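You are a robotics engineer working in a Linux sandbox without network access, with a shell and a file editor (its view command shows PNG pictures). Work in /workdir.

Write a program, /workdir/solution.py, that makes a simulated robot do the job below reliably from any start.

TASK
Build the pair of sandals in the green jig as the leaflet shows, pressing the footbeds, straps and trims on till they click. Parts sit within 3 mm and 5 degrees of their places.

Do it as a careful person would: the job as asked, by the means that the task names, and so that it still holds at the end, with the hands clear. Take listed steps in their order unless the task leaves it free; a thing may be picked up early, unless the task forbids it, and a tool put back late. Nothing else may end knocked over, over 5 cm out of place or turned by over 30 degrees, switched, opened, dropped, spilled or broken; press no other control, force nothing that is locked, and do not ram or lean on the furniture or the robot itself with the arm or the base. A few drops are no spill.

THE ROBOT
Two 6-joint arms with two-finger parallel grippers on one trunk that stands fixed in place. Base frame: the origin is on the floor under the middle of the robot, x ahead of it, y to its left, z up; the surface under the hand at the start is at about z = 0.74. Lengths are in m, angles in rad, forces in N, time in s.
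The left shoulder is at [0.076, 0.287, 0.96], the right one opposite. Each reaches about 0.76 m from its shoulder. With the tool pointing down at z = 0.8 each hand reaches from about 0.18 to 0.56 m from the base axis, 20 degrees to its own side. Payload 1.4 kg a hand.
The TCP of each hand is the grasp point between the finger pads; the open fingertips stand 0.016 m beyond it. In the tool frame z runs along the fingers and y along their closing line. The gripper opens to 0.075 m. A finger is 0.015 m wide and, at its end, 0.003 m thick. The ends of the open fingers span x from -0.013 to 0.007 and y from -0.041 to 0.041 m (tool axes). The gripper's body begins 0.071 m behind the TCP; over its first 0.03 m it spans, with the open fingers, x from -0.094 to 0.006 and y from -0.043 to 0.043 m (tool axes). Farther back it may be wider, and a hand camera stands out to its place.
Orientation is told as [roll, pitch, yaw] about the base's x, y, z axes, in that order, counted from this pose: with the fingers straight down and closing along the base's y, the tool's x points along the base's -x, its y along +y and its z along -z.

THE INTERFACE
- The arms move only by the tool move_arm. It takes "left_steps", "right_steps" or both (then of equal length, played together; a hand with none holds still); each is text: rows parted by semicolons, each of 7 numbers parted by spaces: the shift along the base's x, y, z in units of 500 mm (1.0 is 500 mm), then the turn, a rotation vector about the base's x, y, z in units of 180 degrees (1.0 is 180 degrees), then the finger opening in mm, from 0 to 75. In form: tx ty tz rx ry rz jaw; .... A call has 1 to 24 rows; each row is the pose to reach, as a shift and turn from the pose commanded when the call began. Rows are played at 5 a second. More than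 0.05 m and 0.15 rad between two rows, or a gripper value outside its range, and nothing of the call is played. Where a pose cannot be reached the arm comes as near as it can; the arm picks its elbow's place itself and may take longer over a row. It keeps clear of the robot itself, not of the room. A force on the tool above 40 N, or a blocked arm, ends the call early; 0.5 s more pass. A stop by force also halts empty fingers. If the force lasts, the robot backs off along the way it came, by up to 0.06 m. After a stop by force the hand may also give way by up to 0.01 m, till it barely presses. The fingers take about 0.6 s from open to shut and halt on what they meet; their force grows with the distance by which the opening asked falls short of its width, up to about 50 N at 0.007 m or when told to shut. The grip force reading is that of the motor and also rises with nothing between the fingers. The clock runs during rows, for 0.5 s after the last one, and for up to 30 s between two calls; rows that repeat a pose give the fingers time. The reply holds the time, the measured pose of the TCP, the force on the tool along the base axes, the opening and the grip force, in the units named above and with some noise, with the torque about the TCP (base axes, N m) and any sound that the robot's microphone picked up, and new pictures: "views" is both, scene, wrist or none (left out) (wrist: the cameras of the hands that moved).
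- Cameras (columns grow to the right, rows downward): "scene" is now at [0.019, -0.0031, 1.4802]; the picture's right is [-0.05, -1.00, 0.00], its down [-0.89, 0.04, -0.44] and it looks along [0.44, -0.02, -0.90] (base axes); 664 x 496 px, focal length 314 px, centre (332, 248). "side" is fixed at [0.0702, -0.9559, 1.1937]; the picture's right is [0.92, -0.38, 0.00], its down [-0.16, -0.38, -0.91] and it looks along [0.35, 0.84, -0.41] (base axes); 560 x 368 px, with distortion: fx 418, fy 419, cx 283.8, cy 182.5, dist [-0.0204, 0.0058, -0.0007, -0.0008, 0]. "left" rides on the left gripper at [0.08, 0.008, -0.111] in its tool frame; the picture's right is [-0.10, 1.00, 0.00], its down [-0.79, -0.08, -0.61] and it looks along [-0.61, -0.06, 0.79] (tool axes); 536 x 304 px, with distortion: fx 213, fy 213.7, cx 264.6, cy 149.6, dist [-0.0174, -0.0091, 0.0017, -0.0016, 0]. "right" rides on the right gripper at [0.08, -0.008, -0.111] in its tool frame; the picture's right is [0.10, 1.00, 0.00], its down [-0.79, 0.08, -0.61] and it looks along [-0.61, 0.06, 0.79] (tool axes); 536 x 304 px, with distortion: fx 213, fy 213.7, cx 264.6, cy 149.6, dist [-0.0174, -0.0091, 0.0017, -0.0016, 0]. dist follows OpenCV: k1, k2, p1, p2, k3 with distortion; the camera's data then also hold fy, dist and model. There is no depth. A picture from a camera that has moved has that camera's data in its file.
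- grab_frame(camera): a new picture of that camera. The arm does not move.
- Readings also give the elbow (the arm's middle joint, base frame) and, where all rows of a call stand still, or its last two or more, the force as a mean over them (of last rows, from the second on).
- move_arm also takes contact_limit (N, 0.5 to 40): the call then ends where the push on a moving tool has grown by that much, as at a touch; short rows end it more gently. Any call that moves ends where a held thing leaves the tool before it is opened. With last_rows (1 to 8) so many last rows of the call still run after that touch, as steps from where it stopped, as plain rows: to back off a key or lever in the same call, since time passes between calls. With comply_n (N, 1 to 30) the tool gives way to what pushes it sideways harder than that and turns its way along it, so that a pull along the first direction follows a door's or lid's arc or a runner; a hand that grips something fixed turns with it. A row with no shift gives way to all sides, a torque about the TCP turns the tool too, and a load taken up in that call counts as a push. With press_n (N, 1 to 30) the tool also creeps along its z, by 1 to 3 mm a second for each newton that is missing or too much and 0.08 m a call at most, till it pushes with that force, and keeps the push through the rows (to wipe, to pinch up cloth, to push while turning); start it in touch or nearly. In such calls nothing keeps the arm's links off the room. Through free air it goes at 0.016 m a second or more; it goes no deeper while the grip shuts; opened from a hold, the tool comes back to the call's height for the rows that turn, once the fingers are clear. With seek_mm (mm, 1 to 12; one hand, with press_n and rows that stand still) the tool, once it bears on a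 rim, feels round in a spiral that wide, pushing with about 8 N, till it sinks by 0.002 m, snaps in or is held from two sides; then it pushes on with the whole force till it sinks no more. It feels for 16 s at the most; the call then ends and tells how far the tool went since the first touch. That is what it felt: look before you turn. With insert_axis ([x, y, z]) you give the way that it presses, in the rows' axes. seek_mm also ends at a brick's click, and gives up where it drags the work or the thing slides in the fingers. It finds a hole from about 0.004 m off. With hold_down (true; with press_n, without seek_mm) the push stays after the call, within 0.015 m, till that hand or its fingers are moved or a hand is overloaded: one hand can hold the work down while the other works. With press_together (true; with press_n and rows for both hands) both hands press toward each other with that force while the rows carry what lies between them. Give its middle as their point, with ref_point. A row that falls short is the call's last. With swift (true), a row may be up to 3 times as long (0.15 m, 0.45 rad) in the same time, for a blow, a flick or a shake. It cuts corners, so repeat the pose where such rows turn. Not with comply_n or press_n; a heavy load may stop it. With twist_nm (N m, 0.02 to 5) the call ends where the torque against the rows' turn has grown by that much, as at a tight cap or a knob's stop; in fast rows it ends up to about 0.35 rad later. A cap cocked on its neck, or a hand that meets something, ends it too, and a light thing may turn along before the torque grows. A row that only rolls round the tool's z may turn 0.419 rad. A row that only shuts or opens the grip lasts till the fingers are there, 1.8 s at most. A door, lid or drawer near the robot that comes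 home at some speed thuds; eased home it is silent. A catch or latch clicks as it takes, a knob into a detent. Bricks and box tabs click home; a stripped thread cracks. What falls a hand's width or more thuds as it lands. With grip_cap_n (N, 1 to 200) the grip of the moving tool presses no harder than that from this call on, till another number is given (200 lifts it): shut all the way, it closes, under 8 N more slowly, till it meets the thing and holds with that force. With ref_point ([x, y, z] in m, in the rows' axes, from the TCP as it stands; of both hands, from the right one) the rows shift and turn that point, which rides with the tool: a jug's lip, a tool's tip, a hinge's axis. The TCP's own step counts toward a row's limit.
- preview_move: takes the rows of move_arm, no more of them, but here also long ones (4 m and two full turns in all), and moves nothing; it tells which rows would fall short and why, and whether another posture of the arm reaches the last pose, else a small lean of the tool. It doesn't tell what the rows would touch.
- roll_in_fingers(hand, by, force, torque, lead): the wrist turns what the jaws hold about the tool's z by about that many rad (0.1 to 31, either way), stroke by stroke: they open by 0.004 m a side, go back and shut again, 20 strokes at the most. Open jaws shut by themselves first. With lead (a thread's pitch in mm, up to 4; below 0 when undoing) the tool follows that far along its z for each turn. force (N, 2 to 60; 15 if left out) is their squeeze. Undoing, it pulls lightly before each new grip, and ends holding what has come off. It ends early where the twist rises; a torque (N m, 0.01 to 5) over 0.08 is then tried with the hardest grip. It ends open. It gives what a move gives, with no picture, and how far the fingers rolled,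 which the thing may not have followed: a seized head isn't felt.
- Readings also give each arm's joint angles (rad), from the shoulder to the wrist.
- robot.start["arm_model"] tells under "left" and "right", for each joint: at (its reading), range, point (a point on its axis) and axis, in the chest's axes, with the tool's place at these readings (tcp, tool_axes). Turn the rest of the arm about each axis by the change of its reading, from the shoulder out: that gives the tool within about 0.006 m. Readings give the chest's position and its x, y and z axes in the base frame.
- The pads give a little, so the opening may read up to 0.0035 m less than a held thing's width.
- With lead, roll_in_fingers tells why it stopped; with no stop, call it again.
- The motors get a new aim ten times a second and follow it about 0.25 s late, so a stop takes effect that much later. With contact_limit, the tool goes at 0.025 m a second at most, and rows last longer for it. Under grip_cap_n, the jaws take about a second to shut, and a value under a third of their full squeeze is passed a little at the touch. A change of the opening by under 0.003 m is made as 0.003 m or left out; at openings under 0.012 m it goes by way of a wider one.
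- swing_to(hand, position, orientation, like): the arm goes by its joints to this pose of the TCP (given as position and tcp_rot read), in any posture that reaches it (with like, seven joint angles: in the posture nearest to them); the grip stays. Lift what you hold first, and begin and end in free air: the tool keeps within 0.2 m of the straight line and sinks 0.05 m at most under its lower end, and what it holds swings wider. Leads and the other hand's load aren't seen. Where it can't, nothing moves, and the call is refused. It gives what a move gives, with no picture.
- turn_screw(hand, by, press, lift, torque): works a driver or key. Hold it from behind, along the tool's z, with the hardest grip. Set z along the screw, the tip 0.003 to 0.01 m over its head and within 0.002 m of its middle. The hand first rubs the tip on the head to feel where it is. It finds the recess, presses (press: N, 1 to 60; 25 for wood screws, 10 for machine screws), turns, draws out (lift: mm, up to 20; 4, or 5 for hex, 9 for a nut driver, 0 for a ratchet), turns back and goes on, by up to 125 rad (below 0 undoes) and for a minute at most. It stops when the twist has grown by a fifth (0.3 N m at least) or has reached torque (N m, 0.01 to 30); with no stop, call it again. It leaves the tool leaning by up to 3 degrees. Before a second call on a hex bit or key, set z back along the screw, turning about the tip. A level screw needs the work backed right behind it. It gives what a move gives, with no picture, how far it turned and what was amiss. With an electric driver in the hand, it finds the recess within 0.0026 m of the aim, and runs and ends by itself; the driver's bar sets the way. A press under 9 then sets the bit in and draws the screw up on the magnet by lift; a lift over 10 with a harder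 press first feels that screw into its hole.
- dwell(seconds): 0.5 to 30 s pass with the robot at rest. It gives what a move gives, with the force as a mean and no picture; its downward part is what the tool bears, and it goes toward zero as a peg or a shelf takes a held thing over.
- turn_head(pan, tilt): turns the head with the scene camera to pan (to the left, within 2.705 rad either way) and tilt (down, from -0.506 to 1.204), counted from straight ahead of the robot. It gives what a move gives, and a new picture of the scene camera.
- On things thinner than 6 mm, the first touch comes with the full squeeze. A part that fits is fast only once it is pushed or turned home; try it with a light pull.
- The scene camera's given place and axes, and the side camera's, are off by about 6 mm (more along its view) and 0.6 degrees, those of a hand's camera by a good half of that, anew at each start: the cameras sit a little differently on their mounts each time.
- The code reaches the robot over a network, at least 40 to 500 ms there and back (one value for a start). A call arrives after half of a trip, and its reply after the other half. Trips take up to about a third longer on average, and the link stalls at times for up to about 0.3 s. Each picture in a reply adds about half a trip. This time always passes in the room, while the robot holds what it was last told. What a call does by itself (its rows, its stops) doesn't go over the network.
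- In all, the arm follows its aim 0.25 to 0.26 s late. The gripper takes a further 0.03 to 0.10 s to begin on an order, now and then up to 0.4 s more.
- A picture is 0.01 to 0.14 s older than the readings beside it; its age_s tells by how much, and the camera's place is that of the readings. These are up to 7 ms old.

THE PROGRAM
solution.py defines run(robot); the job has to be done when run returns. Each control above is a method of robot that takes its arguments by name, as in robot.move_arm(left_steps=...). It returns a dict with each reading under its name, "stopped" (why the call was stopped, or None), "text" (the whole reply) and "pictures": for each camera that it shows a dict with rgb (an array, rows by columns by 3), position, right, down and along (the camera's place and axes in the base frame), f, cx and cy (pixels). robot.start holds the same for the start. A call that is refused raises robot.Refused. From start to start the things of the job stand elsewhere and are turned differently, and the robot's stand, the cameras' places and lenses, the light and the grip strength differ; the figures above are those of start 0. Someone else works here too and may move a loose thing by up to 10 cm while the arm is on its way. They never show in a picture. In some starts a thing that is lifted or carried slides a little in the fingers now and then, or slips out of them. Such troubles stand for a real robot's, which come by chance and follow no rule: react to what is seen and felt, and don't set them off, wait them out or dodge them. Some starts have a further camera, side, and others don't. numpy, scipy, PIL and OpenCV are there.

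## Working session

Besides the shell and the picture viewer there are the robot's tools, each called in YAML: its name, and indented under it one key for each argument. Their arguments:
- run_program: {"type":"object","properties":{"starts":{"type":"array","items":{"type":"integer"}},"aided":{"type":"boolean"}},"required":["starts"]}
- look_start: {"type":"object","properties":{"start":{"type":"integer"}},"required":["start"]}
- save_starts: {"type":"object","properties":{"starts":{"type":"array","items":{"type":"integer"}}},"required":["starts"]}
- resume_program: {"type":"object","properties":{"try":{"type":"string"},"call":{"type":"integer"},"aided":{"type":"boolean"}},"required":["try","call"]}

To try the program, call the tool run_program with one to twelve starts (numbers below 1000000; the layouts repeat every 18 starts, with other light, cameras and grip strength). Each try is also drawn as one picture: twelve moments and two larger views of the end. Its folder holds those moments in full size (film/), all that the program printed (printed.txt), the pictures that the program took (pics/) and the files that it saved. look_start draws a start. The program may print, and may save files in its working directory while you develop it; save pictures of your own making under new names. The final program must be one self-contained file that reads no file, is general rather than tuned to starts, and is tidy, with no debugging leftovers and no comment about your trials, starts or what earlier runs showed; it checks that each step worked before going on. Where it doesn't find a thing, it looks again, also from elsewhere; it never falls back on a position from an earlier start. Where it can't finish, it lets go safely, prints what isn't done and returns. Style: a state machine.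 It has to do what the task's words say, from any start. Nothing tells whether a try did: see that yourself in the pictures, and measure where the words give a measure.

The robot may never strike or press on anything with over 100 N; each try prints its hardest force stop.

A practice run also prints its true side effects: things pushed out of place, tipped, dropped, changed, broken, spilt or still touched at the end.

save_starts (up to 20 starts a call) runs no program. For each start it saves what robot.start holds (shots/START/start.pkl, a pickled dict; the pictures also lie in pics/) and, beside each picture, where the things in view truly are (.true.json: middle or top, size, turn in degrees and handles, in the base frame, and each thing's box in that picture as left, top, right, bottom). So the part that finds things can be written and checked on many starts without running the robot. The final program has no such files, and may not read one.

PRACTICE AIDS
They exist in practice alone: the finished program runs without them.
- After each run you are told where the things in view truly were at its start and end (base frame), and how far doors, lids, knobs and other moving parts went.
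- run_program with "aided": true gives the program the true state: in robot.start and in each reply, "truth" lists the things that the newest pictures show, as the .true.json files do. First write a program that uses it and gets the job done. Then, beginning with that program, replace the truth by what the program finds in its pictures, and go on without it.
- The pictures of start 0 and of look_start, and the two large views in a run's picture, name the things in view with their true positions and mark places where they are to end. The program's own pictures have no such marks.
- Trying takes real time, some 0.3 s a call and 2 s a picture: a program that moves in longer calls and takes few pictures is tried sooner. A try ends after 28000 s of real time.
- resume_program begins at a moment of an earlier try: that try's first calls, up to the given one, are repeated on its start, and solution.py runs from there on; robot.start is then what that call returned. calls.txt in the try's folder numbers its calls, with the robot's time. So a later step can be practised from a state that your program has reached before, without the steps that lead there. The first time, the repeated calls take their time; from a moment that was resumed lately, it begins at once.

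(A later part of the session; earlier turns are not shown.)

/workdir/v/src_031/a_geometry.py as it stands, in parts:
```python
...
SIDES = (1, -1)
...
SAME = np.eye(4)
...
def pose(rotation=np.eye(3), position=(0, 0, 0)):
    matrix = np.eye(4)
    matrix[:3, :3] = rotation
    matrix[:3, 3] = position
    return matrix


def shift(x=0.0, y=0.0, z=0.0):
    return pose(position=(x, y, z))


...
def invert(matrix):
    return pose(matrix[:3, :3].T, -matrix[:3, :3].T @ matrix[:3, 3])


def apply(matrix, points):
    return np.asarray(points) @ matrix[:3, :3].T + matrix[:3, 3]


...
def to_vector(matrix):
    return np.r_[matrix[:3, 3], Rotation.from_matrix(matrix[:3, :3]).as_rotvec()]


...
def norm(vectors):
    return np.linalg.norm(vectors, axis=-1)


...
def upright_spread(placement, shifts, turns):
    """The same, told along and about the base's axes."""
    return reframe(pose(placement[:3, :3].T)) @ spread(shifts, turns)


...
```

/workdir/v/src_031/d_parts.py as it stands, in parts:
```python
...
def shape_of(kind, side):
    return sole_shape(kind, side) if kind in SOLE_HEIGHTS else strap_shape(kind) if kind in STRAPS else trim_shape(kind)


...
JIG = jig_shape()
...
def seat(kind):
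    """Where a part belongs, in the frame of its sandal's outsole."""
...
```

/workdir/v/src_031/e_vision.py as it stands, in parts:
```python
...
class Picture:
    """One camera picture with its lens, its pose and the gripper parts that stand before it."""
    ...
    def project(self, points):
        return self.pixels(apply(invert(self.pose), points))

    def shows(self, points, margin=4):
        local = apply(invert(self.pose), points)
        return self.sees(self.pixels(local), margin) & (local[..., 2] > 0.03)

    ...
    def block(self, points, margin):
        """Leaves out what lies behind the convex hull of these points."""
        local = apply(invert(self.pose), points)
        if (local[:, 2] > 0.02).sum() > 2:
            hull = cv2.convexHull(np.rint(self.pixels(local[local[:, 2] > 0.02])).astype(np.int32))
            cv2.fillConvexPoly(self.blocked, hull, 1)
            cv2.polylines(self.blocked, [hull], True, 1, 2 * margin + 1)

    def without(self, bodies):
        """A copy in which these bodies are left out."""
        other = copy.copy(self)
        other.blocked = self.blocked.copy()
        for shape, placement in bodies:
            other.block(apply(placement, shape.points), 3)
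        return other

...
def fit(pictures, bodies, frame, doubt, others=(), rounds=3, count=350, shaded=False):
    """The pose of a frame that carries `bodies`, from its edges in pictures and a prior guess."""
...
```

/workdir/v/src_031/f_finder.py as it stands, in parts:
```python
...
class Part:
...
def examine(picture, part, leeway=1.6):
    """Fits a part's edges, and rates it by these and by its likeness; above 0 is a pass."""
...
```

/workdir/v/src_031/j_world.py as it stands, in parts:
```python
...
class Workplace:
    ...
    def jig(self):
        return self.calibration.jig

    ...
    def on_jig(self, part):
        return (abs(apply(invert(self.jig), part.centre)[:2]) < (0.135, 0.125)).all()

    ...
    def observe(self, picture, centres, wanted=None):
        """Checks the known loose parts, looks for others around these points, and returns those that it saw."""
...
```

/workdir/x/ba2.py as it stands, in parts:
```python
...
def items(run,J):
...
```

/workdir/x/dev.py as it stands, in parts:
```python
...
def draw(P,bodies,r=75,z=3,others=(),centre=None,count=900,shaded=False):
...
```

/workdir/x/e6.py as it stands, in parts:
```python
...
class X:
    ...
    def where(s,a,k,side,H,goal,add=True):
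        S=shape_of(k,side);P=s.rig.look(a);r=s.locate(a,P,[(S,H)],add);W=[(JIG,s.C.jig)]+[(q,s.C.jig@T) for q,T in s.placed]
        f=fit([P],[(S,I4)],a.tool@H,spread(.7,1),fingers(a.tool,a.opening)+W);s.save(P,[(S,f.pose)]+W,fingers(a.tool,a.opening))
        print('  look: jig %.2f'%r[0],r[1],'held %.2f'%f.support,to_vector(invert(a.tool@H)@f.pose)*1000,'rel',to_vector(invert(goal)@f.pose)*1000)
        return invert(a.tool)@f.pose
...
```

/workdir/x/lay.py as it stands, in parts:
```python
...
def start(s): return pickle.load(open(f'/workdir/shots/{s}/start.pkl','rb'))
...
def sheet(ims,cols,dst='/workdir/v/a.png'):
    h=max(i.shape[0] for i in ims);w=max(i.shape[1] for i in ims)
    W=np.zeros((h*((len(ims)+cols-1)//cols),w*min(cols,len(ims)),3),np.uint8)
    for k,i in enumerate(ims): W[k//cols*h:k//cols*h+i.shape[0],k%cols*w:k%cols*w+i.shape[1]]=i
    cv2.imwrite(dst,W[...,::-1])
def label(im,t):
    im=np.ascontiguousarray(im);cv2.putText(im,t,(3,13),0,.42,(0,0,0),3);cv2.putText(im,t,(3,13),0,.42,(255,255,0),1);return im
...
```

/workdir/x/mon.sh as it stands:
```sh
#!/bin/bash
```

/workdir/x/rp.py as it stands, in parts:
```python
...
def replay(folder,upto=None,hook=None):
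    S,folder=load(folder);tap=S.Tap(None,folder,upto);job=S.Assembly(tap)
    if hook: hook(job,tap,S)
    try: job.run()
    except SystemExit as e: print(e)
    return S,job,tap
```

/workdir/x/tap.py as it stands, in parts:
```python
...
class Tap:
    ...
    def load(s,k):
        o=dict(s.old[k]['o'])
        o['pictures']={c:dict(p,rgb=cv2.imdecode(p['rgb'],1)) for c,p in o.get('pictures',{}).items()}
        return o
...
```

```bash
cd /workdir && cat src/i_plan.py; cat x/tap.py; cat x/rp.py x/b1.py x/pv.py
```

```text
# ---------------------------------------------------------------- grasps and routes

class Grasp(NamedTuple):
    """A tool pose in a part's frame, and what speaks against it in general and for fitting the part."""
    tool: np.ndarray
    width: float
    opening: float
    cost: float = 0.0
    fitting_cost: float = 0.0

    @property
    def loosened(self):
        return min(self.opening, self.width + 0.014)


def from_above(x, y, tip_height, yaw, tilt):
    """A tool pose with the pads over a point (mm) and the fingertips' lowest edge at a height."""
    tool = turn(z=yaw) @ turn(y=-tilt) @ DOWNWARD @ shift(z=-12.5 * MM)
    lowest = apply(tool, [(x * MM, 0, FINGER[0, 0] * MM) for x in FINGER[0, 3:]])[:, 2].min()
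    return shift(x * MM, y * MM, tip_height * MM - lowest) @ tool


TILTS = np.radians([-22, -10, 0, 10, 20, 29, 37, 44])


def peg_grasps():
    """The rubber outsole is taken by its front peg, so that it keeps its shape."""
    for yaw, tilt in itertools.product(np.radians(range(0, 360, 20)), TILTS):
        yield Grasp(from_above(*PEGS[0], 14, yaw, tilt), 7.6 * MM, 28 * MM)


def sole_grasps(kind, side):
    for (x, y, yaw, cost), end, tilt, opening in itertools.product(
            ((-24, 4, 3, 0), (-63, 1.8, 4, 1.5)), (0, 180), TILTS, (75, 66)):
        tool = from_above(x, side * y, 6 if kind == "cork" else 1, (side * yaw + end) * DEG, tilt)
        yield Grasp(tool, 56 * MM, opening * MM, cost + (75 - opening) / 9)


def strap_grasps(kind):
    """Across both legs, of which only those from above can fit the strap, and pinches on the arch's wall."""
    _, band, _, wide, shoulder, crown = STRAPS[kind]
    width = (2 * wide + WALL) * MM
    for tilt in range(-135, 136, 9):
        if -30 < tilt < 50:
            yield Grasp(from_above(0, 0, max(shoulder - 7, 12.5), 0, tilt * DEG), width, WIDEST)
        else:
            tool = shift(z=max(shoulder, 19) * MM) @ turn(y=-tilt * DEG) @ DOWNWARD @ shift(2 * MM, 0, -9 * MM)
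            yield Grasp(tool, width, WIDEST, 0, np.inf)
    for angle, end, tilt in itertools.product(np.radians([45, 90, 135]), (0, np.pi), (-15, 0, 15, 30, 42)):
        y = np.cos(angle) * (wide - 7.6) + np.sign(np.round(np.cos(angle), 3)) * 7.6
        z = shoulder + np.sin(angle) * (crown - shoulder)
        normal = np.arctan2(np.sin(angle) * (wide - 7.6), np.cos(angle) * (crown - shoulder))
        tool = turn(y=-np.pi / 2) @ from_above(z, y, band / 2 - 8, normal + end, tilt * DEG)
        yield Grasp(tool, WALL * MM, 17 * MM, 0.6 * abs(np.cos(angle)), np.inf)


def trim_grasps(kind):
    """A trim may spin in a grasp across its corners, which only serves to move it to a better spot."""
    sides = {"flower": [(30, 26.5, 0), (0, 28, np.inf)], "dome": [(0, 15.6, 0)],
             "buckle": [(0, 33, 0), (90, 29, 0), (40, 38, np.inf), (-40, 38, np.inf)]}[kind]
    spares = (16,) if kind == "dome" else (16, 9)
    for (yaw, width, cost), tilt, spare in itertools.product(sides, (-45 * DEG, -38 * DEG, -30 * DEG, *TILTS), spares):
        tool = from_above(0, 0, 1.5, yaw * DEG, tilt)
        yield Grasp(tool, width * MM, (width + spare) * MM, min(cost, 2) + (16 - spare) / 4, cost)


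@functools.cache
def grasps_of(kind, side):
    grasps = (peg_grasps() if kind == "outsole" else sole_grasps(kind, side) if kind in SOLE_HEIGHTS
              else strap_grasps(kind) if kind in STRAPS else trim_grasps(kind))
    body = skin(shape_of(kind, side), 2.5 * MM)
    return [grasp._replace(tool=symmetry @ grasp.tool) for grasp in grasps
            if gaps(carry(grasp.tool, hand_balls(grasp.opening)), body) > 1.5 * MM for symmetry in symmetries(kind)]


def touches_of(kind, side):
    """The nearly shut fingertips on the middle of a part's top; on a strap they straddle its post."""
    top = shape_of(kind, side).points[:, 2].max() / MM - (POST if kind in STRAPS else 0)
    return [Grasp(from_above(0, 0, top, yaw, tilt), 0, (9 if kind in STRAPS else 5) * MM)
            for yaw, tilt in itertools.product(np.radians(range(0, 360, 20)), (*TILTS, 50 * DEG))]


def ramp(value, good, bad):
    """0 up to a good value, 1 at a bad one, and without bound beyond it."""
    share = np.maximum((value - good) / (bad - good), 0)
    return np.where(share > 1, np.inf, share ** 2)


class Space:
    """Rates hand poses by how well an arm reaches them and how freely the hand stands there."""

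    DEPTHS = FINGER[0, 0] * MM - hand_balls(0)[:, 2]

    def __init__(self, arms, terrain, taboos=()):
        self.arms, self.terrain, self.taboos = arms, terrain, taboos

    def takings(self, placements, grasps):
        """The cost of each hand's each grasp, for one or many poses of a part."""
        tools, _, openings, costs, _ = map(np.array, zip(*grasps))
        return costs + [self.cost(self.arms[side], placements[..., None, :, :] @ tools, openings) for side in SIDES]

    def cost(self, arm, tools, openings, steepest=52 * DEG, airborne=False, spare=0.0):
        """A hand comes to a pose from above, or along its fingers if the pose is airborne."""
        shape = tools.shape[:-2]
        tools, openings = tools.reshape(-1, 4, 4), np.broadcast_to(openings, shape).ravel()
        costs = 1.5 * ramp(np.arccos(np.clip(-tools[:, 2, 2], -1, 1)), 0, steepest)
        for back, weight in ((0, 2), (HOVER, 1)):
            left = np.isfinite(costs)
            poses = tools[left] @ shift(z=-back) if airborne else hovering(tools[left], back)
            joints = arm.rough_joints(poses)
            extra = weight * ramp(leeway(joints), 0.15, 0.02)
            extra += ramp(-arm.side * joints[:, 0], *(0.7, 0.95) if airborne else (1.1, 1.45))
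            within = np.isfinite(extra)
            extra[within] += 2 * ramp(berth(arm.side, joints[within], openings[left][within]) - spare, 0.022, 0.003)
            costs[left] += extra
        left = np.flatnonzero(np.isfinite(costs))
        for chosen in np.array_split(left, len(left) // 5000 + 1):
            balls, margin = carry(tools[chosen], hand_balls(openings[chosen])), 0.05 * self.DEPTHS + spare
            tight = self.terrain.clearance(balls, margin + 2 * MM, margin - 1 * MM)
            margin = margin + 0.07 * self.DEPTHS
            loose = self.terrain.clearance(balls, margin + 6 * MM, margin - 2 * MM)
            costs[chosen] += np.where(tight < 0, np.inf, np.clip(-loose / (6 * MM), 0, 1.5))
        for side, tool in self.taboos:
            if side == arm.side:
                costs += 3 * np.exp(-(((tools - tool) / (0.3, 0.3, 0.3, 0.025)) ** 2).sum((1, 2)))
        return costs.reshape(shape)


class Pick(NamedTuple):
    """How to get at a part; with a slide, it is only dragged that far along x and y."""
    arm: Arm
    grasp: Grasp
    slide: complex = 0


class Step(NamedTuple):
    """What to do next with a held part: fit it, rest it on the bench, or pass it to the other hand's grasp."""
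    action: str
    pose: np.ndarray
    grasp: Grasp = None


class Planner:
    """The cheapest way of a part to its place, by value iteration over holds, rests and handovers."""

    REST, PASS = 6.0, 7.0

    def __init__(self, space, bench, part, goal, grasps):
        self.arms, self.space, self.bench, self.part, self.grasps = space.arms, space, bench, part, grasps
        self.tools, _, self.openings, self.costs, fitting_costs = map(np.array, zip(*grasps))
        self.goals = goal @ symmetries(part.kind)
        self.fits = {side: self.fitting(arm) + fitting_costs for side, arm in self.arms.items()}
        self.values = {side: fits.min(0) for side, fits in self.fits.items()}
        self.choices = {side: [self.fits[side]] for side in SIDES}

    def fitting(self, arm):
        """Also counts how far the soft wrist would give under the push."""
        tools = self.goals[:, None] @ self.tools
        costs = self.space.cost(arm, tools, [grasp.loosened for grasp in self.grasps], 55 * DEG)
        _, places, axes = chain(arm.side, arm.rough_joints(tools))
        levers = norm(np.cross(axes[..., 3:, :], tools[..., None, :3, 3] - places[..., 3:, :])[..., 2])
        return costs + (levers / (0.2 if self.part.kind in ("outsole", "cork") else 0.09)) ** 2

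    def cheapest(self, totals, grasps):
        hand, grasp = np.unravel_index(totals.argmin(), totals.shape)
        return Pick(self.arms[SIDES[hand]], grasps[grasp]) if np.isfinite(totals.min()) else None

    def best_pick(self):
        """The first hand and grasp of the best way from where the part lies; None where there is no way."""
        takings = self.space.takings(self.part.pose, self.grasps)
        if (takings + [self.values[side] for side in SIDES]).min() > self.REST:
            self.add_detours()
        return self.cheapest(takings + [self.values[side] for side in SIDES], self.grasps)

    def early_pick(self, present):
        """The same for a part that is taken in the present space, and only moved to a better spot."""
        takings = present.takings(self.part.pose, self.grasps)
        if np.isfinite(takings).any():
            self.add_detours()
            takings += [self.choices[side][1].min(0, initial=np.inf) for side in SIDES]
        return self.cheapest(takings, self.grasps)

    def best_push(self):
        return self.cheapest(np.array([self.fits[side][0] for side in SIDES]), self.grasps)

    def best_drag(self):
        """A hand, its touch and a slide along the bench after which the part can be taken."""
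        self.add_detours()
        start, touches = self.part.pose, touches_of(self.part.kind, self.part.side)
        slides = np.array([shift(*end) for length in (0.06, 0.1) for end in circle(length, corners=16)])
        ends = slides @ start
        onward = (self.space.takings(ends, self.grasps) + [self.values[side][None] for side in SIDES]).min((0, 2))
        for share in (0.3, 0.6, 1):
            onward[~self.bare(start + share * (ends - start), 4 * MM)] = np.inf
        totals = self.space.takings(start, touches)[:, None] + self.space.takings(ends, touches) + 2 * onward[:, None]
        best = totals.min((0, 2)).argmin()
        pick = self.cheapest(totals[:, best], touches)
        return pick and pick._replace(slide=complex(*slides[best, :2, 3]))

    def next_step(self, side, only_rest=False):
        """What to do with the part that this hand holds in the last of the grasps; None where there is no way."""
        if only_rest or self.values[side][-1] > self.REST:
            self.add_detours()
        options = [choice[:, -1] for choice in self.choices[side]]
        action = 1 if only_rest else np.argmin([option.min(initial=np.inf) for option in options])
        if not np.isfinite(options[action]).any():
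            return None
        place = options[action].argmin()
        if action < 2:
            return Step("rest", self.spots[place]) if action else Step("fit", self.goals[place])
        taker = (self.in_air[-side][place] + self.costs + self.values[-side] + self.pairs[-1]).argmin()
        return Step("pass", self.air[place], self.grasps[taker])

    def last_resort(self, arm, placement):
        """A tool pose that has the held part, tilted as it is, just over a bare spot."""
        hand = carry(placement @ self.tools[-1], hand_balls(self.openings[-1]))
        lowest = min(self.footprints(placement)[:, 2].min(), (hand[:, 2] - hand[:, 3] - 0.05 * Space.DEPTHS).min())
        way = shift(*-placement[:2, 3], 1 * MM - lowest) @ placement
        tools = self.free_spots([way], 0.025) @ self.tools[-1]
        costs = self.space.cost(arm, tools, self.openings[-1], 120 * DEG) + 3 * norm(tools[:, :3, 3] - arm.tool[:3, 3])
        return tools[costs.argmin()] if np.isfinite(costs).any() else None

    def add_detours(self):
        if len(self.choices[1]) > 1:
            return
        self.spots, self.air = self.free_spots([stance for stance, _ in stances(self.part.kind)]), self.meeting_poses()
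        resting = {side: self.space.cost(arm, self.spots[:, None] @ self.tools, self.openings)
                   for side, arm in self.arms.items()}
        self.in_air = {side: self.space.cost(arm, self.air[:, None] @ self.tools, self.openings, 95 * DEG, True, 0.02)
                       for side, arm in self.arms.items()}
        self.pairs = self.pair_costs()
        crowding = 1.5 * (self.space.terrain.clearance(self.footprints(self.spots), 0.02, -3 * MM) < 0)
        for _ in range(3):
            onward = np.min([(resting[side] + self.costs + self.values[side]).min(1) for side in SIDES], 0) + crowding
            for side in SIDES:
                taking = self.in_air[-side] + self.costs + self.values[-side]
                passed = np.full(taking.shape, np.inf)
                for taker in np.flatnonzero(np.isfinite(taking).any(0)):
                    rows = np.isfinite(taking[:, taker])
                    passed[rows] = np.minimum(passed[rows], taking[rows, taker, None] + self.pairs[:, taker])
                self.choices[side] = [self.fits[side], self.REST + resting[side] + onward[:, None],
                                      self.PASS + self.in_air[side] + passed]
            self.values = {side: np.vstack(self.choices[side]).min(0) for side in SIDES}

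    def footprints(self, placements):
        return carry(placements, skin(self.part.shape, 14 * MM))

    def bare(self, placements, margin):
        """Whether the part would lie on the bench there, clear of all else."""
        balls = self.footprints(placements)
        return (self.space.terrain.clearance(balls, margin, -3 * MM) > 0) & self.bench.inner[Terrain.cells(balls)].all(1)

    def free_spots(self, ways, margin=9 * MM, count=700):
        """Poses in which the part may be set down in one of these ways."""
        random = np.random.default_rng(0)
        spots = np.tile(np.eye(4), (12000, 1, 1))
        spots[:, :3, :3] = Rotation.from_euler("z", random.uniform(0, 2 * np.pi, len(spots))).as_matrix()
        spots[:, :3, 3] = random.uniform((0.2, -0.55, TABLE), (0.62, 0.55, TABLE), (len(spots), 3))
        spots = spots @ np.array(ways)[random.integers(len(ways), size=len(spots))]
        return spots[self.bare(spots, margin)][:count]

    def meeting_poses(self, count=2500):
        """Poses in the air at which the part may change hands."""
        if self.part.kind not in (*STRAPS, "cork", "footbed"):
            return np.zeros((0, 4, 4))
        random = np.random.default_rng(0)
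        poses = np.tile(np.eye(4), (count, 1, 1))
        poses[:, :3, :3] = Rotation.random(count, rng=random).as_matrix()
        poses[:, :3, 3] = random.uniform((0.28, -0.15, 0.84), (0.48, 0.15, 0.96), (count, 3))
        return poses[self.space.terrain.clearance(self.footprints(poses), 0.02, 0.03) > 0]

    def pair_costs(self):
        """For each giving grasp (rows) and taking grasp, by the gap between the two hands."""
        costs = np.full((len(self.tools),) * 2, np.inf)
        if len(self.air):
            takers = carry(self.tools, hand_balls(self.openings))
            for row, giver in enumerate(carry(self.tools, hand_balls(self.openings))):
                costs[row] = 3 * ramp(gaps(giver, takers), 0.014, 0.005)
        return costs

# ---- development wrapper: logs every call, traces states, can replay a log
import pickle,time,os,traceback,resource
np.set_printoptions(precision=1,suppress=True,linewidth=200)
class Tap:
    def __init__(s,robot,folder=None,upto=None):
        s.r=robot;s.Refused=getattr(robot,'Refused',ZeroDivisionError);s.folder=folder
        s.old=pickle.load(open(folder+'/log.pkl','rb'))[:None if upto is None else upto+1] if folder else []
        s.log=[];s.start=s.keep('start',{},s.load(0) if folder else robot.start);s.clock=0
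    def load(s,k):
        o=dict(s.old[k]['o'])
        o['pictures']={c:dict(p,rgb=cv2.imdecode(p['rgb'],1)) for c,p in o.get('pictures',{}).items()}
        return o
    def keep(s,n,a,o):
        q=dict(o);q['pictures']={c:dict(p,rgb=cv2.imencode('.png',np.asarray(p['rgb']))[1]) for c,p in (o.get('pictures') or {}).items()}
        s.log.append(dict(n=n,a=a,o=q));s.clock=o.get('clock',getattr(s,'clock',0));return o
    def __getattr__(s,n):
        def f(**a):
            k=len(s.log)
            if k<len(s.old):
                if s.old[k]['n']!=n: raise SystemExit('replay diverges at %d: %s, was %s'%(k,n,s.old[k]['n']))
                return s.keep(n,a,s.load(k))
            if s.r is None: raise SystemExit('log ends')
            return s.keep(n,a,getattr(s.r,n)(**a))
        return f
    def save(s): pickle.dump(s.log,open('log.pkl','wb'))
STATES='survey calibrate search choose approach take inspect rest hand_over align insert press release verify recover finish push drag take_trim lift bring withdraw'.split()
def trace(job,tap,out):
    def say(*a): print('%4d %4.0fs'%(len(tap.log)-1,tap.clock),*a,file=out,flush=True)
    job.say=say
    def wrap(name,f):
        def g():
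            t=time.process_time()
            try: return f()
            except Trouble as e: say('!!',name,e);raise
            finally:
                x=''
                if name in('survey','calibrate','search') and job.place: x='missing '+' '.join(k for k,s in job.place.missing())
                if name=='choose' and job.pick: x=('EARLY ' if job.early else '')+'%s side %d arm %d at %s tilt %.0f'%(job.part.kind,job.side,job.arm.side,job.part.centre*1000,np.degrees(np.arccos(np.clip(-(job.part.pose@job.pick.grasp.tool)[2,2],-1,1))))
                if name=='inspect' and job.hold and job.step: x='%s w=%.1f'%(job.step.action,job.hold.arm.opening*1000)
                if name=='verify': x='%s'%(misfit(job.part.kind,job.goal,job.part.pose)*1000)
                if name in('insert','press','push'): x='snaps %d'%(job.rig.snaps-job.snaps)
                if name=='choose': x+=' rss %d'%(resource.getrusage(0).ru_maxrss/1024)
                say(name,x,'cpu %.0f'%(time.process_time()-t))
        return g
    for name in STATES:
        if hasattr(job,name): setattr(job,name,wrap(name,getattr(job,name)))
    def spy(obj,name,fmt):
        f=getattr(obj,name)
        def g(*a,**k):
            r=f(*a,**k);say('   ',name,fmt(r,*a));return r
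        setattr(obj,name,g)
    spy(job,'measure',lambda r:'%s aim %s'%(to_vector(r)*1000,job.aim*1000))
    spy(job.rig,'bear_down',lambda r,arm,T,F,*a:'%s snaps %d %s f %s'%(F,job.snapped,offset(T,arm.tool)*1000,arm.force))
    spy(job.rig,'nudge',lambda r,arm,T:offset(T,arm.tool)*1000)
    global fit
    plain=fit
    def seen(pictures,bodies,frame,doubt,*a,**k):
        r=plain(pictures,bodies,frame,doubt,*a,**k);import sys;who=sys._getframe(1).f_code.co_name
        if who=='hunt': who='' if sys._getframe(1).f_lineno<hunt.__code__.co_firstlineno+10 else sys._getframe(2).f_code.co_name
        if who not in('','examine'):
            say('    fit',who,'%.2f %d'%(r.support,r.length),to_vector(invert(frame)@r.pose)*1000)
            if HOOK: HOOK(len(tap.log)-1,who,pictures[0],bodies,r,a[0] if a else ())
        return r
    fit=seen
HOOK=None;REPLAY=(None,None);STOP=None
def run(robot):
    tap=Tap(robot,*REPLAY);job=Assembly(tap);trace(job,tap,open('trace.txt','w'))
    if STOP:
        choose=job.choose;job.choose=lambda:job.finish if STOP(job) else choose()
    try: job.run()
    finally: tap.save()
# replay(folder,upto) -> (module, job, tap): replays a log with the run's own solution.py; hook(job,tap,S) may patch things
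import sys,os,pickle,importlib.util,hashlib
def load(folder):
    folder='/workdir/runs/'+folder
    spec=importlib.util.spec_from_file_location('sol',folder+'/solution.py');S=importlib.util.module_from_spec(spec);sys.modules['sol']=S;spec.loader.exec_module(S)
    return S,folder
def replay(folder,upto=None,hook=None):
    S,folder=load(folder);tap=S.Tap(None,folder,upto);job=S.Assembly(tap)
    if hook: hook(job,tap,S)
    try: job.run()
    except SystemExit as e: print(e)
    return S,job,tap
from rp import *
from lay import sheet,label
import numpy as np,cv2
ims=[]
for run in sys.argv[1:]:
    S,job,tap=replay(run,62)
    B=job.place.bench;im=B.picture.rgb.astype(np.uint8).copy()
    e=cv2.morphologyEx(B.strange,cv2.MORPH_GRADIENT,np.ones((2,2),np.uint8));im[e>0]=(255,0,255)
    g=((B.ground-.74)/.26*255).astype(np.uint8);g=np.dstack([g,g,np.maximum(g,B.inner*60)])[::-1,::-1]
    ims+=[im,np.ascontiguousarray(g)]
sheet(ims,2)
# pv.py run cols scale call... : pictures from a run's log (the last picture at or before each call)
from lay import *
import sys
log=pickle.load(open('/workdir/runs/%s/log.pkl'%sys.argv[1],'rb'));z=float(sys.argv[3]);ims=[]
for k in map(int,sys.argv[4:]):
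    while not log[k]['o'].get('pictures'): k-=1
    for c,p in log[k]['o']['pictures'].items():
        im=cv2.imdecode(p['rgb'],1)
        if c!='scene': im=im[::-1,::-1]
        ims.append(label(cv2.resize(im,None,fx=z,fy=z,interpolation=cv2.INTER_CUBIC),'%d %s'%(k,c)))
sheet(ims,int(sys.argv[2]))
```

```bash
cd /workdir && ls runs | tail -10 && cat x/dump.py x/lay.py && pgrep -af mon.sh; grep -h "!!" runs/031_*/trace.txt | cut -c1-120 | awk '{$1="";$2="";print}' | sort | uniq -c | sort -rn
```

```text
030_start3
030_start7
031_start0
031_start1
031_start10
031_start12
031_start2
031_start4
031_start5
031_start6
# dump.py run upto : replays, stores every traced fit with its picture, bodies and truth in runs/RUN/fits.pkl
import sys,pickle,os,numpy as np,cv2
from rp import *
run,upto=sys.argv[1],int(sys.argv[2]);out=[]
def hook(job,tap,S):
    S.trace(job,tap,open('/dev/null','w'))
    names={id(S.JIG):'jig',**{id(v):('finger',k) for k,v in S.FINGERS.items()},**{id(S.shape_of(k,sd)):(k,sd) for k in S.KINDS for sd in S.SIDES}}
    def H(call,who,P,bodies,r,others):
        out.append(dict(call=call,who=who,P={k:(v.astype(np.uint8) if k=='rgb' else v) for k,v in P.__dict__.items()},bodies=[(names[id(s)],T) for s,T in bodies],others=[(names[id(s)],T) for s,T in others],
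            pose=r.pose,support=r.support,truth=tap.log[call]['o'].get('truth'),jig=job.place.jig if job.place else None,outsoles=dict(job.place.outsoles) if job.place else None,
            kind=job.part.kind if job.part else None,side=job.side,tool=job.arm.tool if job.arm else None,arm=job.arm.side if job.arm else None))
    S.HOOK=H
replay(run,upto,hook)
for d in out: d['P']['rgb']=None;d['P']['blocked']=np.packbits(d['P']['blocked'])
pickle.dump(out,open('/workdir/runs/%s/fits.pkl'%run,'wb'))
import sys;sys.path.insert(0,'/workdir')
from core import *
import core,json,glob,pickle,time
exec(open('/workdir/x/dev.py').read())
def layout(s):
    seen=[]
    for f in sorted(glob.glob(f'/workdir/shots/{s}/pics/*.true.json')):
        for t in json.load(open(f))['things']:
            if not any(t['centre']==u['centre'] for u in seen): seen.append(t)
    out=[]
    for t in seen:
        try: k,sd,T=true_part(t)
        except Exception: continue
        if k in KINDS: out.append(Part(k,sd if k in SOLE_HEIGHTS else 1,T))
    return out
def start(s): return pickle.load(open(f'/workdir/shots/{s}/start.pkl','rb'))
WANT=[(k,sd) for k in KINDS for sd in (SIDES if k in SOLE_HEIGHTS else (1,))]
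def obs(folder):
    out=[]
    for d in pickle.load(open('/workdir/runs/%s/obs.pkl'%folder,'rb')):
        P=Picture.__new__(Picture);P.rgb=d['rgb'].astype(np.float32);P.size=np.array(P.rgb.shape[1::-1])
        for k in('pose','focal','centre','lens','blocked','call','centres','jig','truth'): setattr(P,k,d[k])
        out.append(P)
    return out
def sheet(ims,cols,dst='/workdir/v/a.png'):
    h=max(i.shape[0] for i in ims);w=max(i.shape[1] for i in ims)
    W=np.zeros((h*((len(ims)+cols-1)//cols),w*min(cols,len(ims)),3),np.uint8)
    for k,i in enumerate(ims): W[k//cols*h:k//cols*h+i.shape[0],k%cols*w:k%cols*w+i.shape[1]]=i
    cv2.imwrite(dst,W[...,::-1])
def label(im,t):
    im=np.ascontiguousarray(im);cv2.putText(im,t,(3,13),0,.42,(0,0,0),3);cv2.putText(im,t,(3,13),0,.42,(255,255,0),1);return im
def fits(run):
    log=pickle.load(open('/workdir/runs/%s/log.pkl'%run,'rb'));out=pickle.load(open('/workdir/runs/%s/fits.pkl'%run,'rb'))
    sh=lambda n:JIG if n=='jig' else FINGERS[n[1]] if n[0]=='finger' else shape_of(n[0],n[1] if n[0] in SOLE_HEIGHTS else 1)
    class D(dict):
        __getattr__=dict.__getitem__
        @property
        def picture(d):
            P=Picture.__new__(Picture);P.__dict__.update(d['P']);P.rgb=cv2.imdecode(list(log[d.call]['o']['pictures'].values())[0]['rgb'],1).astype(np.float32)
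            P.blocked=np.unpackbits(P.blocked)[:P.size.prod()].reshape(P.size[::-1]);return P
        @property
        def placed(d): return [(s,d.pose@T) for s,T in d.bodies]
        def true(d,kind,near):
            c=[true_part(t)[2] for t in d.truth or [] if true_part(t)[0]==kind];return min(c,key=lambda T:norm(T[:3,3]-near[:3,3])) if c else None
    out=[D(d) for d in out]
    for d in out:
        for k in('bodies','others'): d[k]=[(sh(n),T) for n,T in d[k]]
    return out
6808 /bin/bash /workdir/x/mon.sh
     26   !! choose no buckle is found within reach
      6   !! approach the buckle is not where it was seen
      4   !! approach the dome is not where it was seen
      3   !! approach the instep is not where it was seen
      2   !! inspect the footbed is not held as it should be
      2   !! align the footbed does not go into its place in this grasp
      1   !! verify the buckle does not sit in its place
      1   !! take the left arm fell short of its aim
      1   !! inspect there is no way to go on with the buckle
      1   !! inspect the toe is not held as it should be
      1   !! hand_over the right hand does not see the instep in the other one
      1   !! hand_over the right arm was stopped: stopped in row 5 (right hand): the held thing left the tool; the comm
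      1   !! approach the cork is not where it was seen
      1   !! align the cork does not go into its place in this grasp
      1   !! align the buckle does not go into its place in this grasp
```

```bash
cd /workdir && cat x/dev.py | head -40; cat > x/dump2.py <<'E'
# dump2.py run : replays, stores what each approach saw in runs/RUN/appr.pkl
import sys,pickle,os,numpy as np,cv2
from rp import *
run=sys.argv[1];out=[]
def hook(job,tap,S):
    approach=job.approach
    def wrapped():
        place=job.place;observe=place.observe;exp=job.part;d=dict(kind=exp.kind,side=exp.side,pose=exp.pose.copy(),grain=exp.grain,arm=job.arm.side,
            loose=[(p.kind,p.side,p.pose.copy()) for p in place.loose if p is not exp],built={k:list(v) for k,v in place.built.items()},jig=place.jig.copy(),outsoles=dict(place.outsoles),on_jig=place.on_jig(exp))
        def spy(P,*a):
            if 'P' not in d:
                d['call']=len(tap.log)-1;d['P']={k:(None if k=='rgb' else np.packbits(v) if k=='blocked' else v) for k,v in P.__dict__.items()};d['truth']=tap.log[-1]['o'].get('truth');d['tool']=job.arm.tool;d['opening']=job.arm.opening;out.append(d)
            return observe(P,*a)
        place.observe=spy;d['found']=None
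        try:
            r=approach();d['found']=job.part.pose.copy();return r
        finally: del place.observe
    job.approach=wrapped
replay(run,None,hook)
pickle.dump(out,open('/workdir/runs/%s/appr.pkl'%run,'wb'))
E
cd x; export OMP_NUM_THREADS=1; time (for s in 0 1 2 4 5 6 10 12; do echo 031_start$s; done | xargs -P2 -n1 timeout 280 python3 dump2.py 2>&1 | grep -v Setback); ls -la ../runs/031_*/appr.pkl
```

```text
# ---- dev helpers
import pickle,time,os
np.set_printoptions(precision=1,suppress=True,linewidth=200)
KIND={'toe strap':'toe','instep strap':'instep','ankle strap':'ankle','leather flower':'flower','dress buckle':'buckle','dome stud':'dome'}
def true_part(t):
    n=t['name'];k=KIND.get(n) or n.split()[1];side=-1 if n.startswith('right') else 1
    T=shift(*t['centre'])@turn(z=(t['yaw']+90)*DEG)
    if k in STRAPS and t['tilt']>45: T=T@turn(z=np.pi)@turn(y=np.pi/2)
    return k,side,T@shift(z=-t['size'][2]/2)
class Tap:
    def __init__(s,robot,replay=None):
        s.r=robot;s.Refused=robot.Refused;s.old=pickle.load(open('/workdir/runs/%s/log.pkl'%replay[0],'rb'))[:replay[1]+1] if replay else []
        s.start=s.old[0]['o'] if replay else robot.start;s.log=[dict(n='start',a={},o=dict(s.start))];s.last=s.start
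    def __getattr__(s,n):
        def f(**a):
            k=len(s.log)
            if k<len(s.old):
                assert s.old[k]['n']==n,(k,n,s.old[k]['n'])
                if s.old[k]['a']!=a: print('replay differs',k)
                o=s.old[k]['o']
            else: o=getattr(s.r,n)(**a)
            s.last=o;s.log.append(dict(n=n,a=a,o=dict(o)));return o
        return f
    def save(s): pickle.dump(s.log,open('log.pkl','wb'))
def draw(P,bodies,r=75,z=3,others=(),centre=None,count=900,shaded=False):
    c=Contour(P,bodies,others,count,shaded)
    u=centre if centre is not None else (c.pixels.min(0)+c.pixels.max(0))/2 if len(c.pixels) else P.centre
    rx,ry=(r,r) if np.isscalar(r) else r
    M=np.array([[-z,0,rx*z+u[0]*z],[0,-z,ry*z+u[1]*z]],float)
    im=cv2.warpAffine(np.clip(P.rgb,0,255).astype(np.uint8),M,(int(2*rx*z),int(2*ry*z)),flags=cv2.INTER_CUBIC)
    if len(c.pixels):
      for p in c.pixels@M[:,:2].T+M[:,2]:
        x,y=np.rint(p).astype(int)
        if 0<=x<im.shape[1] and 0<=y<im.shape[0]: im[y,x]=(0,255,255)
    return im
I4=np.eye(4)
Still running in the background as job /tmp/bash_jobs.1000/2d2c1e416814 (pid 9865).
```

```bash
cd /workdir; cat /tmp/bash_jobs.1000/2d2c1e416814/stdout /tmp/bash_jobs.1000/2d2c1e416814/stderr; ls -la runs/031_*/appr.pkl; grep -l "left the tool" runs/*/printed.txt; grep -h "left the tool" runs/*/printed.txt | cut -c1-200; grep -n "not held" runs/*/printed.txt | cut -c1-150
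```

```text
# ---- dev helpers
import pickle,time,os
np.set_printoptions(precision=1,suppress=True,linewidth=200)
KIND={'toe strap':'toe','instep strap':'instep','ankle strap':'ankle','leather flower':'flower','dress buckle':'buckle','dome stud':'dome'}
def true_part(t):
    n=t['name'];k=KIND.get(n) or n.split()[1];side=-1 if n.startswith('right') else 1
    T=shift(*t['centre'])@turn(z=(t['yaw']+90)*DEG)
    if k in STRAPS and t['tilt']>45: T=T@turn(z=np.pi)@turn(y=np.pi/2)
    return k,side,T@shift(z=-t['size'][2]/2)
class Tap:
    def __init__(s,robot,replay=None):
        s.r=robot;s.Refused=robot.Refused;s.old=pickle.load(open('/workdir/runs/%s/log.pkl'%replay[0],'rb'))[:replay[1]+1] if replay else []
        s.start=s.old[0]['o'] if replay else robot.start;s.log=[dict(n='start',a={},o=dict(s.start))];s.last=s.start
    def __getattr__(s,n):
        def f(**a):
            k=len(s.log)
            if k<len(s.old):
                assert s.old[k]['n']==n,(k,n,s.old[k]['n'])
                if s.old[k]['a']!=a: print('replay differs',k)
                o=s.old[k]['o']
            else: o=getattr(s.r,n)(**a)
            s.last=o;s.log.append(dict(n=n,a=a,o=dict(o)));return o
        return f
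    def save(s): pickle.dump(s.log,open('log.pkl','wb'))
def draw(P,bodies,r=75,z=3,others=(),centre=None,count=900,shaded=False):
    c=Contour(P,bodies,others,count,shaded)
    u=centre if centre is not None else (c.pixels.min(0)+c.pixels.max(0))/2 if len(c.pixels) else P.centre
    rx,ry=(r,r) if np.isscalar(r) else r
    M=np.array([[-z,0,rx*z+u[0]*z],[0,-z,ry*z+u[1]*z]],float)
    im=cv2.warpAffine(np.clip(P.rgb,0,255).astype(np.uint8),M,(int(2*rx*z),int(2*ry*z)),flags=cv2.INTER_CUBIC)
    if len(c.pixels):
      for p in c.pixels@M[:,:2].T+M[:,2]:
        x,y=np.rint(p).astype(int)
        if 0<=x<im.shape[1] and 0<=y<im.shape[0]: im[y,x]=(0,255,255)
    return im
I4=np.eye(4)
-rw-r--r-- 1 agent agent 687005 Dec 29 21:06 runs/031_start0/appr.pkl
-rw-r--r-- 1 agent agent 511098 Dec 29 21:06 runs/031_start1/appr.pkl
-rw-r--r-- 1 agent agent 717998 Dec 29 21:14 runs/031_start12/appr.pkl
-rw-r--r-- 1 agent agent 662748 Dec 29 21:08 runs/031_start2/appr.pkl
-rw-r--r-- 1 agent agent 688131 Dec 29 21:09 runs/031_start4/appr.pkl
-rw-r--r-- 1 agent agent 614879 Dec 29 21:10 runs/031_start5/appr.pkl
-rw-r--r-- 1 agent agent 509506 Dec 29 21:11 runs/031_start6/appr.pkl
runs/026_start3/printed.txt
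runs/030_start12/printed.txt
runs/031_start4/printed.txt
Setback: the left arm was stopped: stopped in row 6 (left hand): the held thing left the tool; the commanded pose is now the measured one
Setback: the right arm was stopped: stopped in row 4 (right hand): the held thing left the tool; the commanded pose is now the measured one
Setback: the right arm was stopped: stopped in row 5 (right hand): the held thing left the tool; the commanded pose is now the measured one
runs/023_start3/printed.txt:1:Setback: the footbed is not held as it should be
runs/023_start7/printed.txt:2:Setback: the outsole is not held as it should be
runs/030_start11/printed.txt:20:Setback: the dome is not held as it should be
runs/030_start12/printed.txt:2:Setback: the instep is not held as it should be
runs/031_start0/printed.txt:1:Setback: the footbed is not held as it should be
runs/031_start0/printed.txt:2:Setback: the footbed is not held as it should be
runs/031_start4/printed.txt:2:Setback: the toe is not held as it should be
```

```bash
cd /workdir/x; export OMP_NUM_THREADS=1; cat >> lay.py <<'E'
def apprs(run):
    log=pickle.load(open('/workdir/runs/%s/log.pkl'%run,'rb'));out=pickle.load(open('/workdir/runs/%s/appr.pkl'%run,'rb'))
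    for d in out:
        P=Picture.__new__(Picture);P.__dict__.update(d['P']);P.rgb=cv2.imdecode(list(log[d['call']]['o']['pictures'].values())[0]['rgb'],1).astype(np.float32)
        P.blocked=np.unpackbits(P.blocked)[:P.size.prod()].reshape(P.size[::-1]);d['picture']=P
        d['part']=Part(d['kind'],d['side'],d['pose'],0,d['grain'])
        d['work']=[(JIG,d['jig'])]+[(shape_of(k,sd),d['jig']@d['outsoles'][sd]@seat(k)) for sd in SIDES for k in d['built'][sd]]
        d['others']=[Part(*p) for p in d['loose']]
    return out
E
cat > a1.py <<'E'
from lay import *
SP=np.mgrid[0.05:0.177:0.021,-0.434:0.435:0.007,0.803:0.877:0.073].reshape(3,-1).T
def stand(P):
    P=P.without([]);l=apply(invert(P.pose),SP);P.block(SP[(abs(l[:,:2])<1.7*l[:,2:]).all(1)],2);return P
rng=np.random.default_rng(0);ims=[];R={}
for run in sys.argv[1:]:
    for d in apprs(run):
        part=d['part'];P=stand(d['picture']);eye=P.pose[:3,3]
        if d['on_jig']: continue
        view=P.without([o.body for o in d['others'] if norm(o.centre-eye)<norm(part.centre-eye)]+d['work'][1:])
        def edges(T): return fit([view],[(part.shape,SAME)],T,upright_spread(T,(4,4,.1),(.1,.1,4)),shaded=True,count=200)
        f=edges(part.pose);e=examine(view,part,5)
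        bare=[]
        for k in range(30):
            T=shift(*rng.uniform(-.09,.09,2))@part.pose;q=Part(part.kind,part.side,T)
            if norm(T[:2,3]-part.pose[:2,3])>.02 and view.shows(q.points).mean()>.6 and len(bare)<3: bare.append(edges(T).support)
        R.setdefault(part.kind,[]).append((f.support,bare))
        if d['found'] is None or e.score<-.06 and e.support<.7 or f.support<.6:
            print(run,d['call'],part.kind,'found' if d['found'] is not None else 'LOST','shown %.2f examine %.2f %.2f edges %.2f %d'%(view.shows(part.points).mean(),e.score,e.support,f.support,f.length),to_vector(invert(part.pose)@f.pose)*1000,np.round(bare,2)*100)
            view.rgb=view.rgb*np.where(view.blocked[...,None],(1,.7,.7),1)
            ims.append(label(draw(view,[(part.shape,f.pose)],60,2,centre=view.project(part.centre),shaded=True),'%s %d %s %.2f'%(run[9:],d['call'],part.kind,f.support)))
for k,v in R.items():
    print(k,'true',np.percentile([a for a,b in v],[0,10,50])*100,'bare',np.percentile(sum([b for a,b in v],[]),[50,90,97,100])*100)
sheet(ims[:24],6)
E
ls ../runs/031_*/appr.pkl; timeout 500 python3 a1.py 031_start{0,1,2,4,5,6,12}
```

```text
../runs/031_start0/appr.pkl
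../runs/031_start1/appr.pkl
../runs/031_start12/appr.pkl
../runs/031_start2/appr.pkl
../runs/031_start4/appr.pkl
../runs/031_start5/appr.pkl
../runs/031_start6/appr.pkl
031_start0 125 cork found shown 0.85 examine -0.53 0.10 edges 0.18 596 [ -1.2  11.5   0.   -0.   -0.  -73.5] [22. 19. 13.]
031_start0 153 footbed found shown 0.84 examine 0.09 0.63 edges 0.59 620 [-1.2  2.  -0.  -0.1  0.2  4.5] [14. 16. 15.]
031_start0 782 dome LOST shown 1.00 examine -0.06 0.45 edges 0.88 136 [-1.2  1.5 -0.  -0.  -0.  -6.3] [12. 14. 65.]
031_start2 95 cork LOST shown 0.66 examine -0.24 0.44 edges 0.45 403 [-2.   3.2 -0.   0.  -0.  15.9] [ 9. 23. 10.]
031_start2 242 footbed found shown 0.85 examine -0.27 0.27 edges 0.33 700 [ -4.9 -11.   -0.   -0.   -0.1  -3.1] [12. 13. 11.]
031_start2 244 footbed found shown 0.66 examine 0.04 0.73 edges 0.58 668 [-0.1 -0.3 -0.   0.  -0.1  3.4] [14. 14. 17.]
031_start2 437 instep LOST shown 0.94 examine -0.32 0.15 edges 0.10 536 [ 0.   7.2 -1.7 23.3 -0.  -0. ] [26. 12.  7.]
031_start2 439 instep found shown 0.91 examine -0.52 0.12 edges 0.21 434 [-0.  -9.  -5.5 26.5  0.   0. ] [12. 12. 14.]
031_start2 817 dome found shown 1.00 examine -0.02 0.45 edges 0.39 153 [ 2.5 -0.7 -0.  -0.   0.  -3.4] [ 2. 11.  9.]
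031_start4 218 footbed found shown 0.84 examine 0.19 0.76 edges 0.54 665 [ 2.8  1.   0.   0.  -0.2 -1.9] [11. 13. 14.]
031_start4 254 footbed found shown 0.82 examine 0.05 0.63 edges 0.54 620 [ 1.2 -2.3 -0.   0.1  0.1 -3.1] [11. 12.  8.]
031_start4 421 instep LOST shown 1.00 examine -0.09 0.47 edges 0.63 557 [-0.  -0.3 -1.7  3.  -0.4  0.1] [19.  8. 12.]
031_start4 425 instep LOST shown 1.00 examine -0.09 0.47 edges 0.66 550 [-0.1 -0.2 -4.   4.9 -0.6  0.3] [17. 12. 15.]
031_start4 701 flower found shown 1.00 examine 0.14 0.64 edges 0.56 202 [ 0.5 -1.  -0.   0.  -0.  25.6] [15. 14. 39.]
031_start4 810 dome LOST shown 1.00 examine -0.10 0.34 edges 0.76 138 [-1.3  2.6 -0.  -0.   0.   1. ] [29. 10. 22.]
031_start5 69 outsole found shown 0.54 examine -0.51 0.13 edges 0.19 375 [ -3.    6.7   0.   -0.    0.  -19. ] [23. 22. 20.]
031_start5 199 footbed found shown 0.54 examine 0.01 0.56 edges 0.41 355 [-5.4  5.   0.  -0.  -0.  45.8] [13.  5.  8.]
031_start5 217 footbed found shown 0.85 examine 0.07 0.64 edges 0.51 740 [ 1.1 -0.6  0.   0.1 -0.4 -4. ] [16.  7.  7.]
031_start6 175 footbed found shown 0.84 examine 0.21 0.82 edges 0.57 735 [ 0.3 -0.9  0.  -0.1 -0.3 -1. ] [17. 10. 13.]
031_start6 542 ankle found shown 0.91 examine -0.06 0.41 edges 0.46 678 [-0.   3.1 -2.1  0.1 -0.4 -0.1] [25. 14. 23.]
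031_start12 46 buckle LOST shown 1.00 examine -0.07 0.43 edges 0.82 428 [ -0.3  -2.    0.    0.   -0.  -12.6] [23. 10. 32.]
031_start12 51 buckle LOST shown 0.80 examine -0.13 0.37 edges 0.78 346 [ -2.    2.7   0.    0.    0.  -63.3] [20.  7. 23.]
031_start12 57 buckle LOST shown 0.81 examine -0.20 0.30 edges 0.79 414 [ 2.2 -1.   0.  -0.  -0.  -3.9] [11. 29.  5.]
031_start12 82 buckle LOST shown 0.77 examine -0.10 0.39 edges 0.85 333 [  0.7   0.1   0.    0.   -0.  -49.6] [16. 14. 30.]
031_start12 112 dome found shown 0.06 examine -0.57 0.00 edges 0.20 7 [ 0.5 -0.1 -0.   0.   0.  -0.1] [50. 21. 32.]
outsole true [19.1 77.3 86.3] bare [19.5 25.7 27.4 29.7]
cork true [18.2 64.7 80.8] bare [14.9 22.3 29.1 31.5]
footbed true [32.9 51.9 62.6] bare [15.1 21.5 25.9 32.8]
toe true [65.8 78.3 80.8] bare [19.7 31.1 41.1 48.4]
instep true [ 9.9 59.1 76.5] bare [12.8 26.  33.2 36.7]
ankle true [45.5 68.3 73.5] bare [17.6 29.9 39.5 44.1]
flower true [56.2 67.5 76.3] bare [14.7 31.1 41.1 51.3]
buckle true [62.3 64.7 73.9] bare [16.5 38.  43.8 50.8]
dome true [20.  52.3 83.2] bare [19.6 45.6 54.5 64.7]
```

View /workdir/v/a.png

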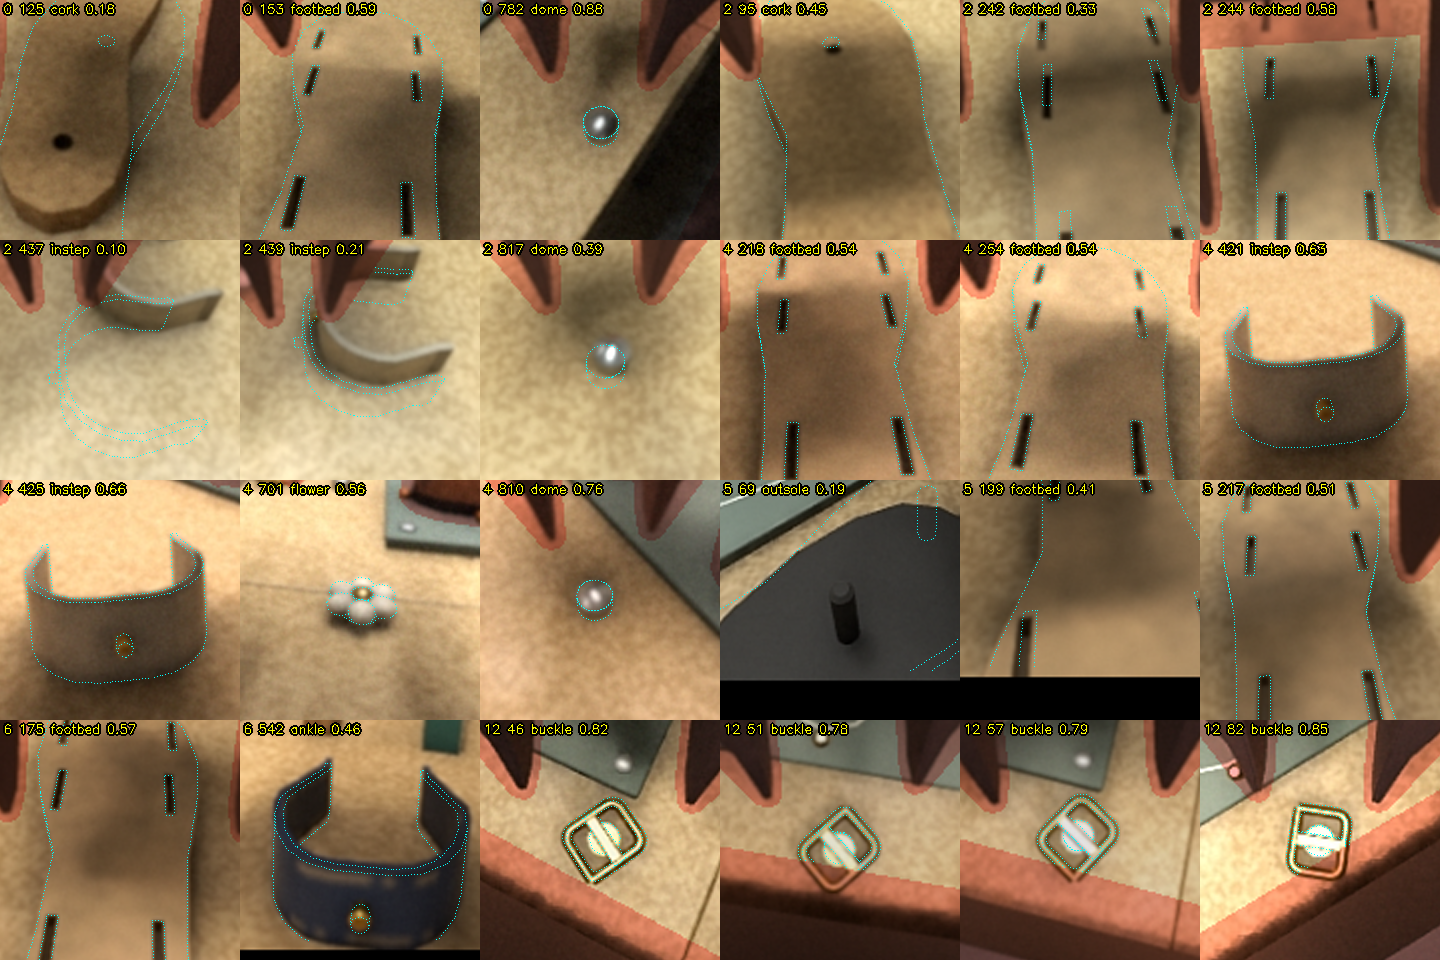

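```bash
cd /workdir/x; export OMP_NUM_THREADS=1; cat > a2.py <<'E'
from lay import *
ims=[]
for s in range(18):
    d=start(s);im=np.asarray(d['pictures']['scene']['rgb'])
    ims.append(label(im[30:330].copy(),str(s)))
sheet(ims[:9],3,'/workdir/v/a.png');sheet(ims[9:],3,'/workdir/v/b.png')
E
python3 a2.py
```

```text
(no output)
```

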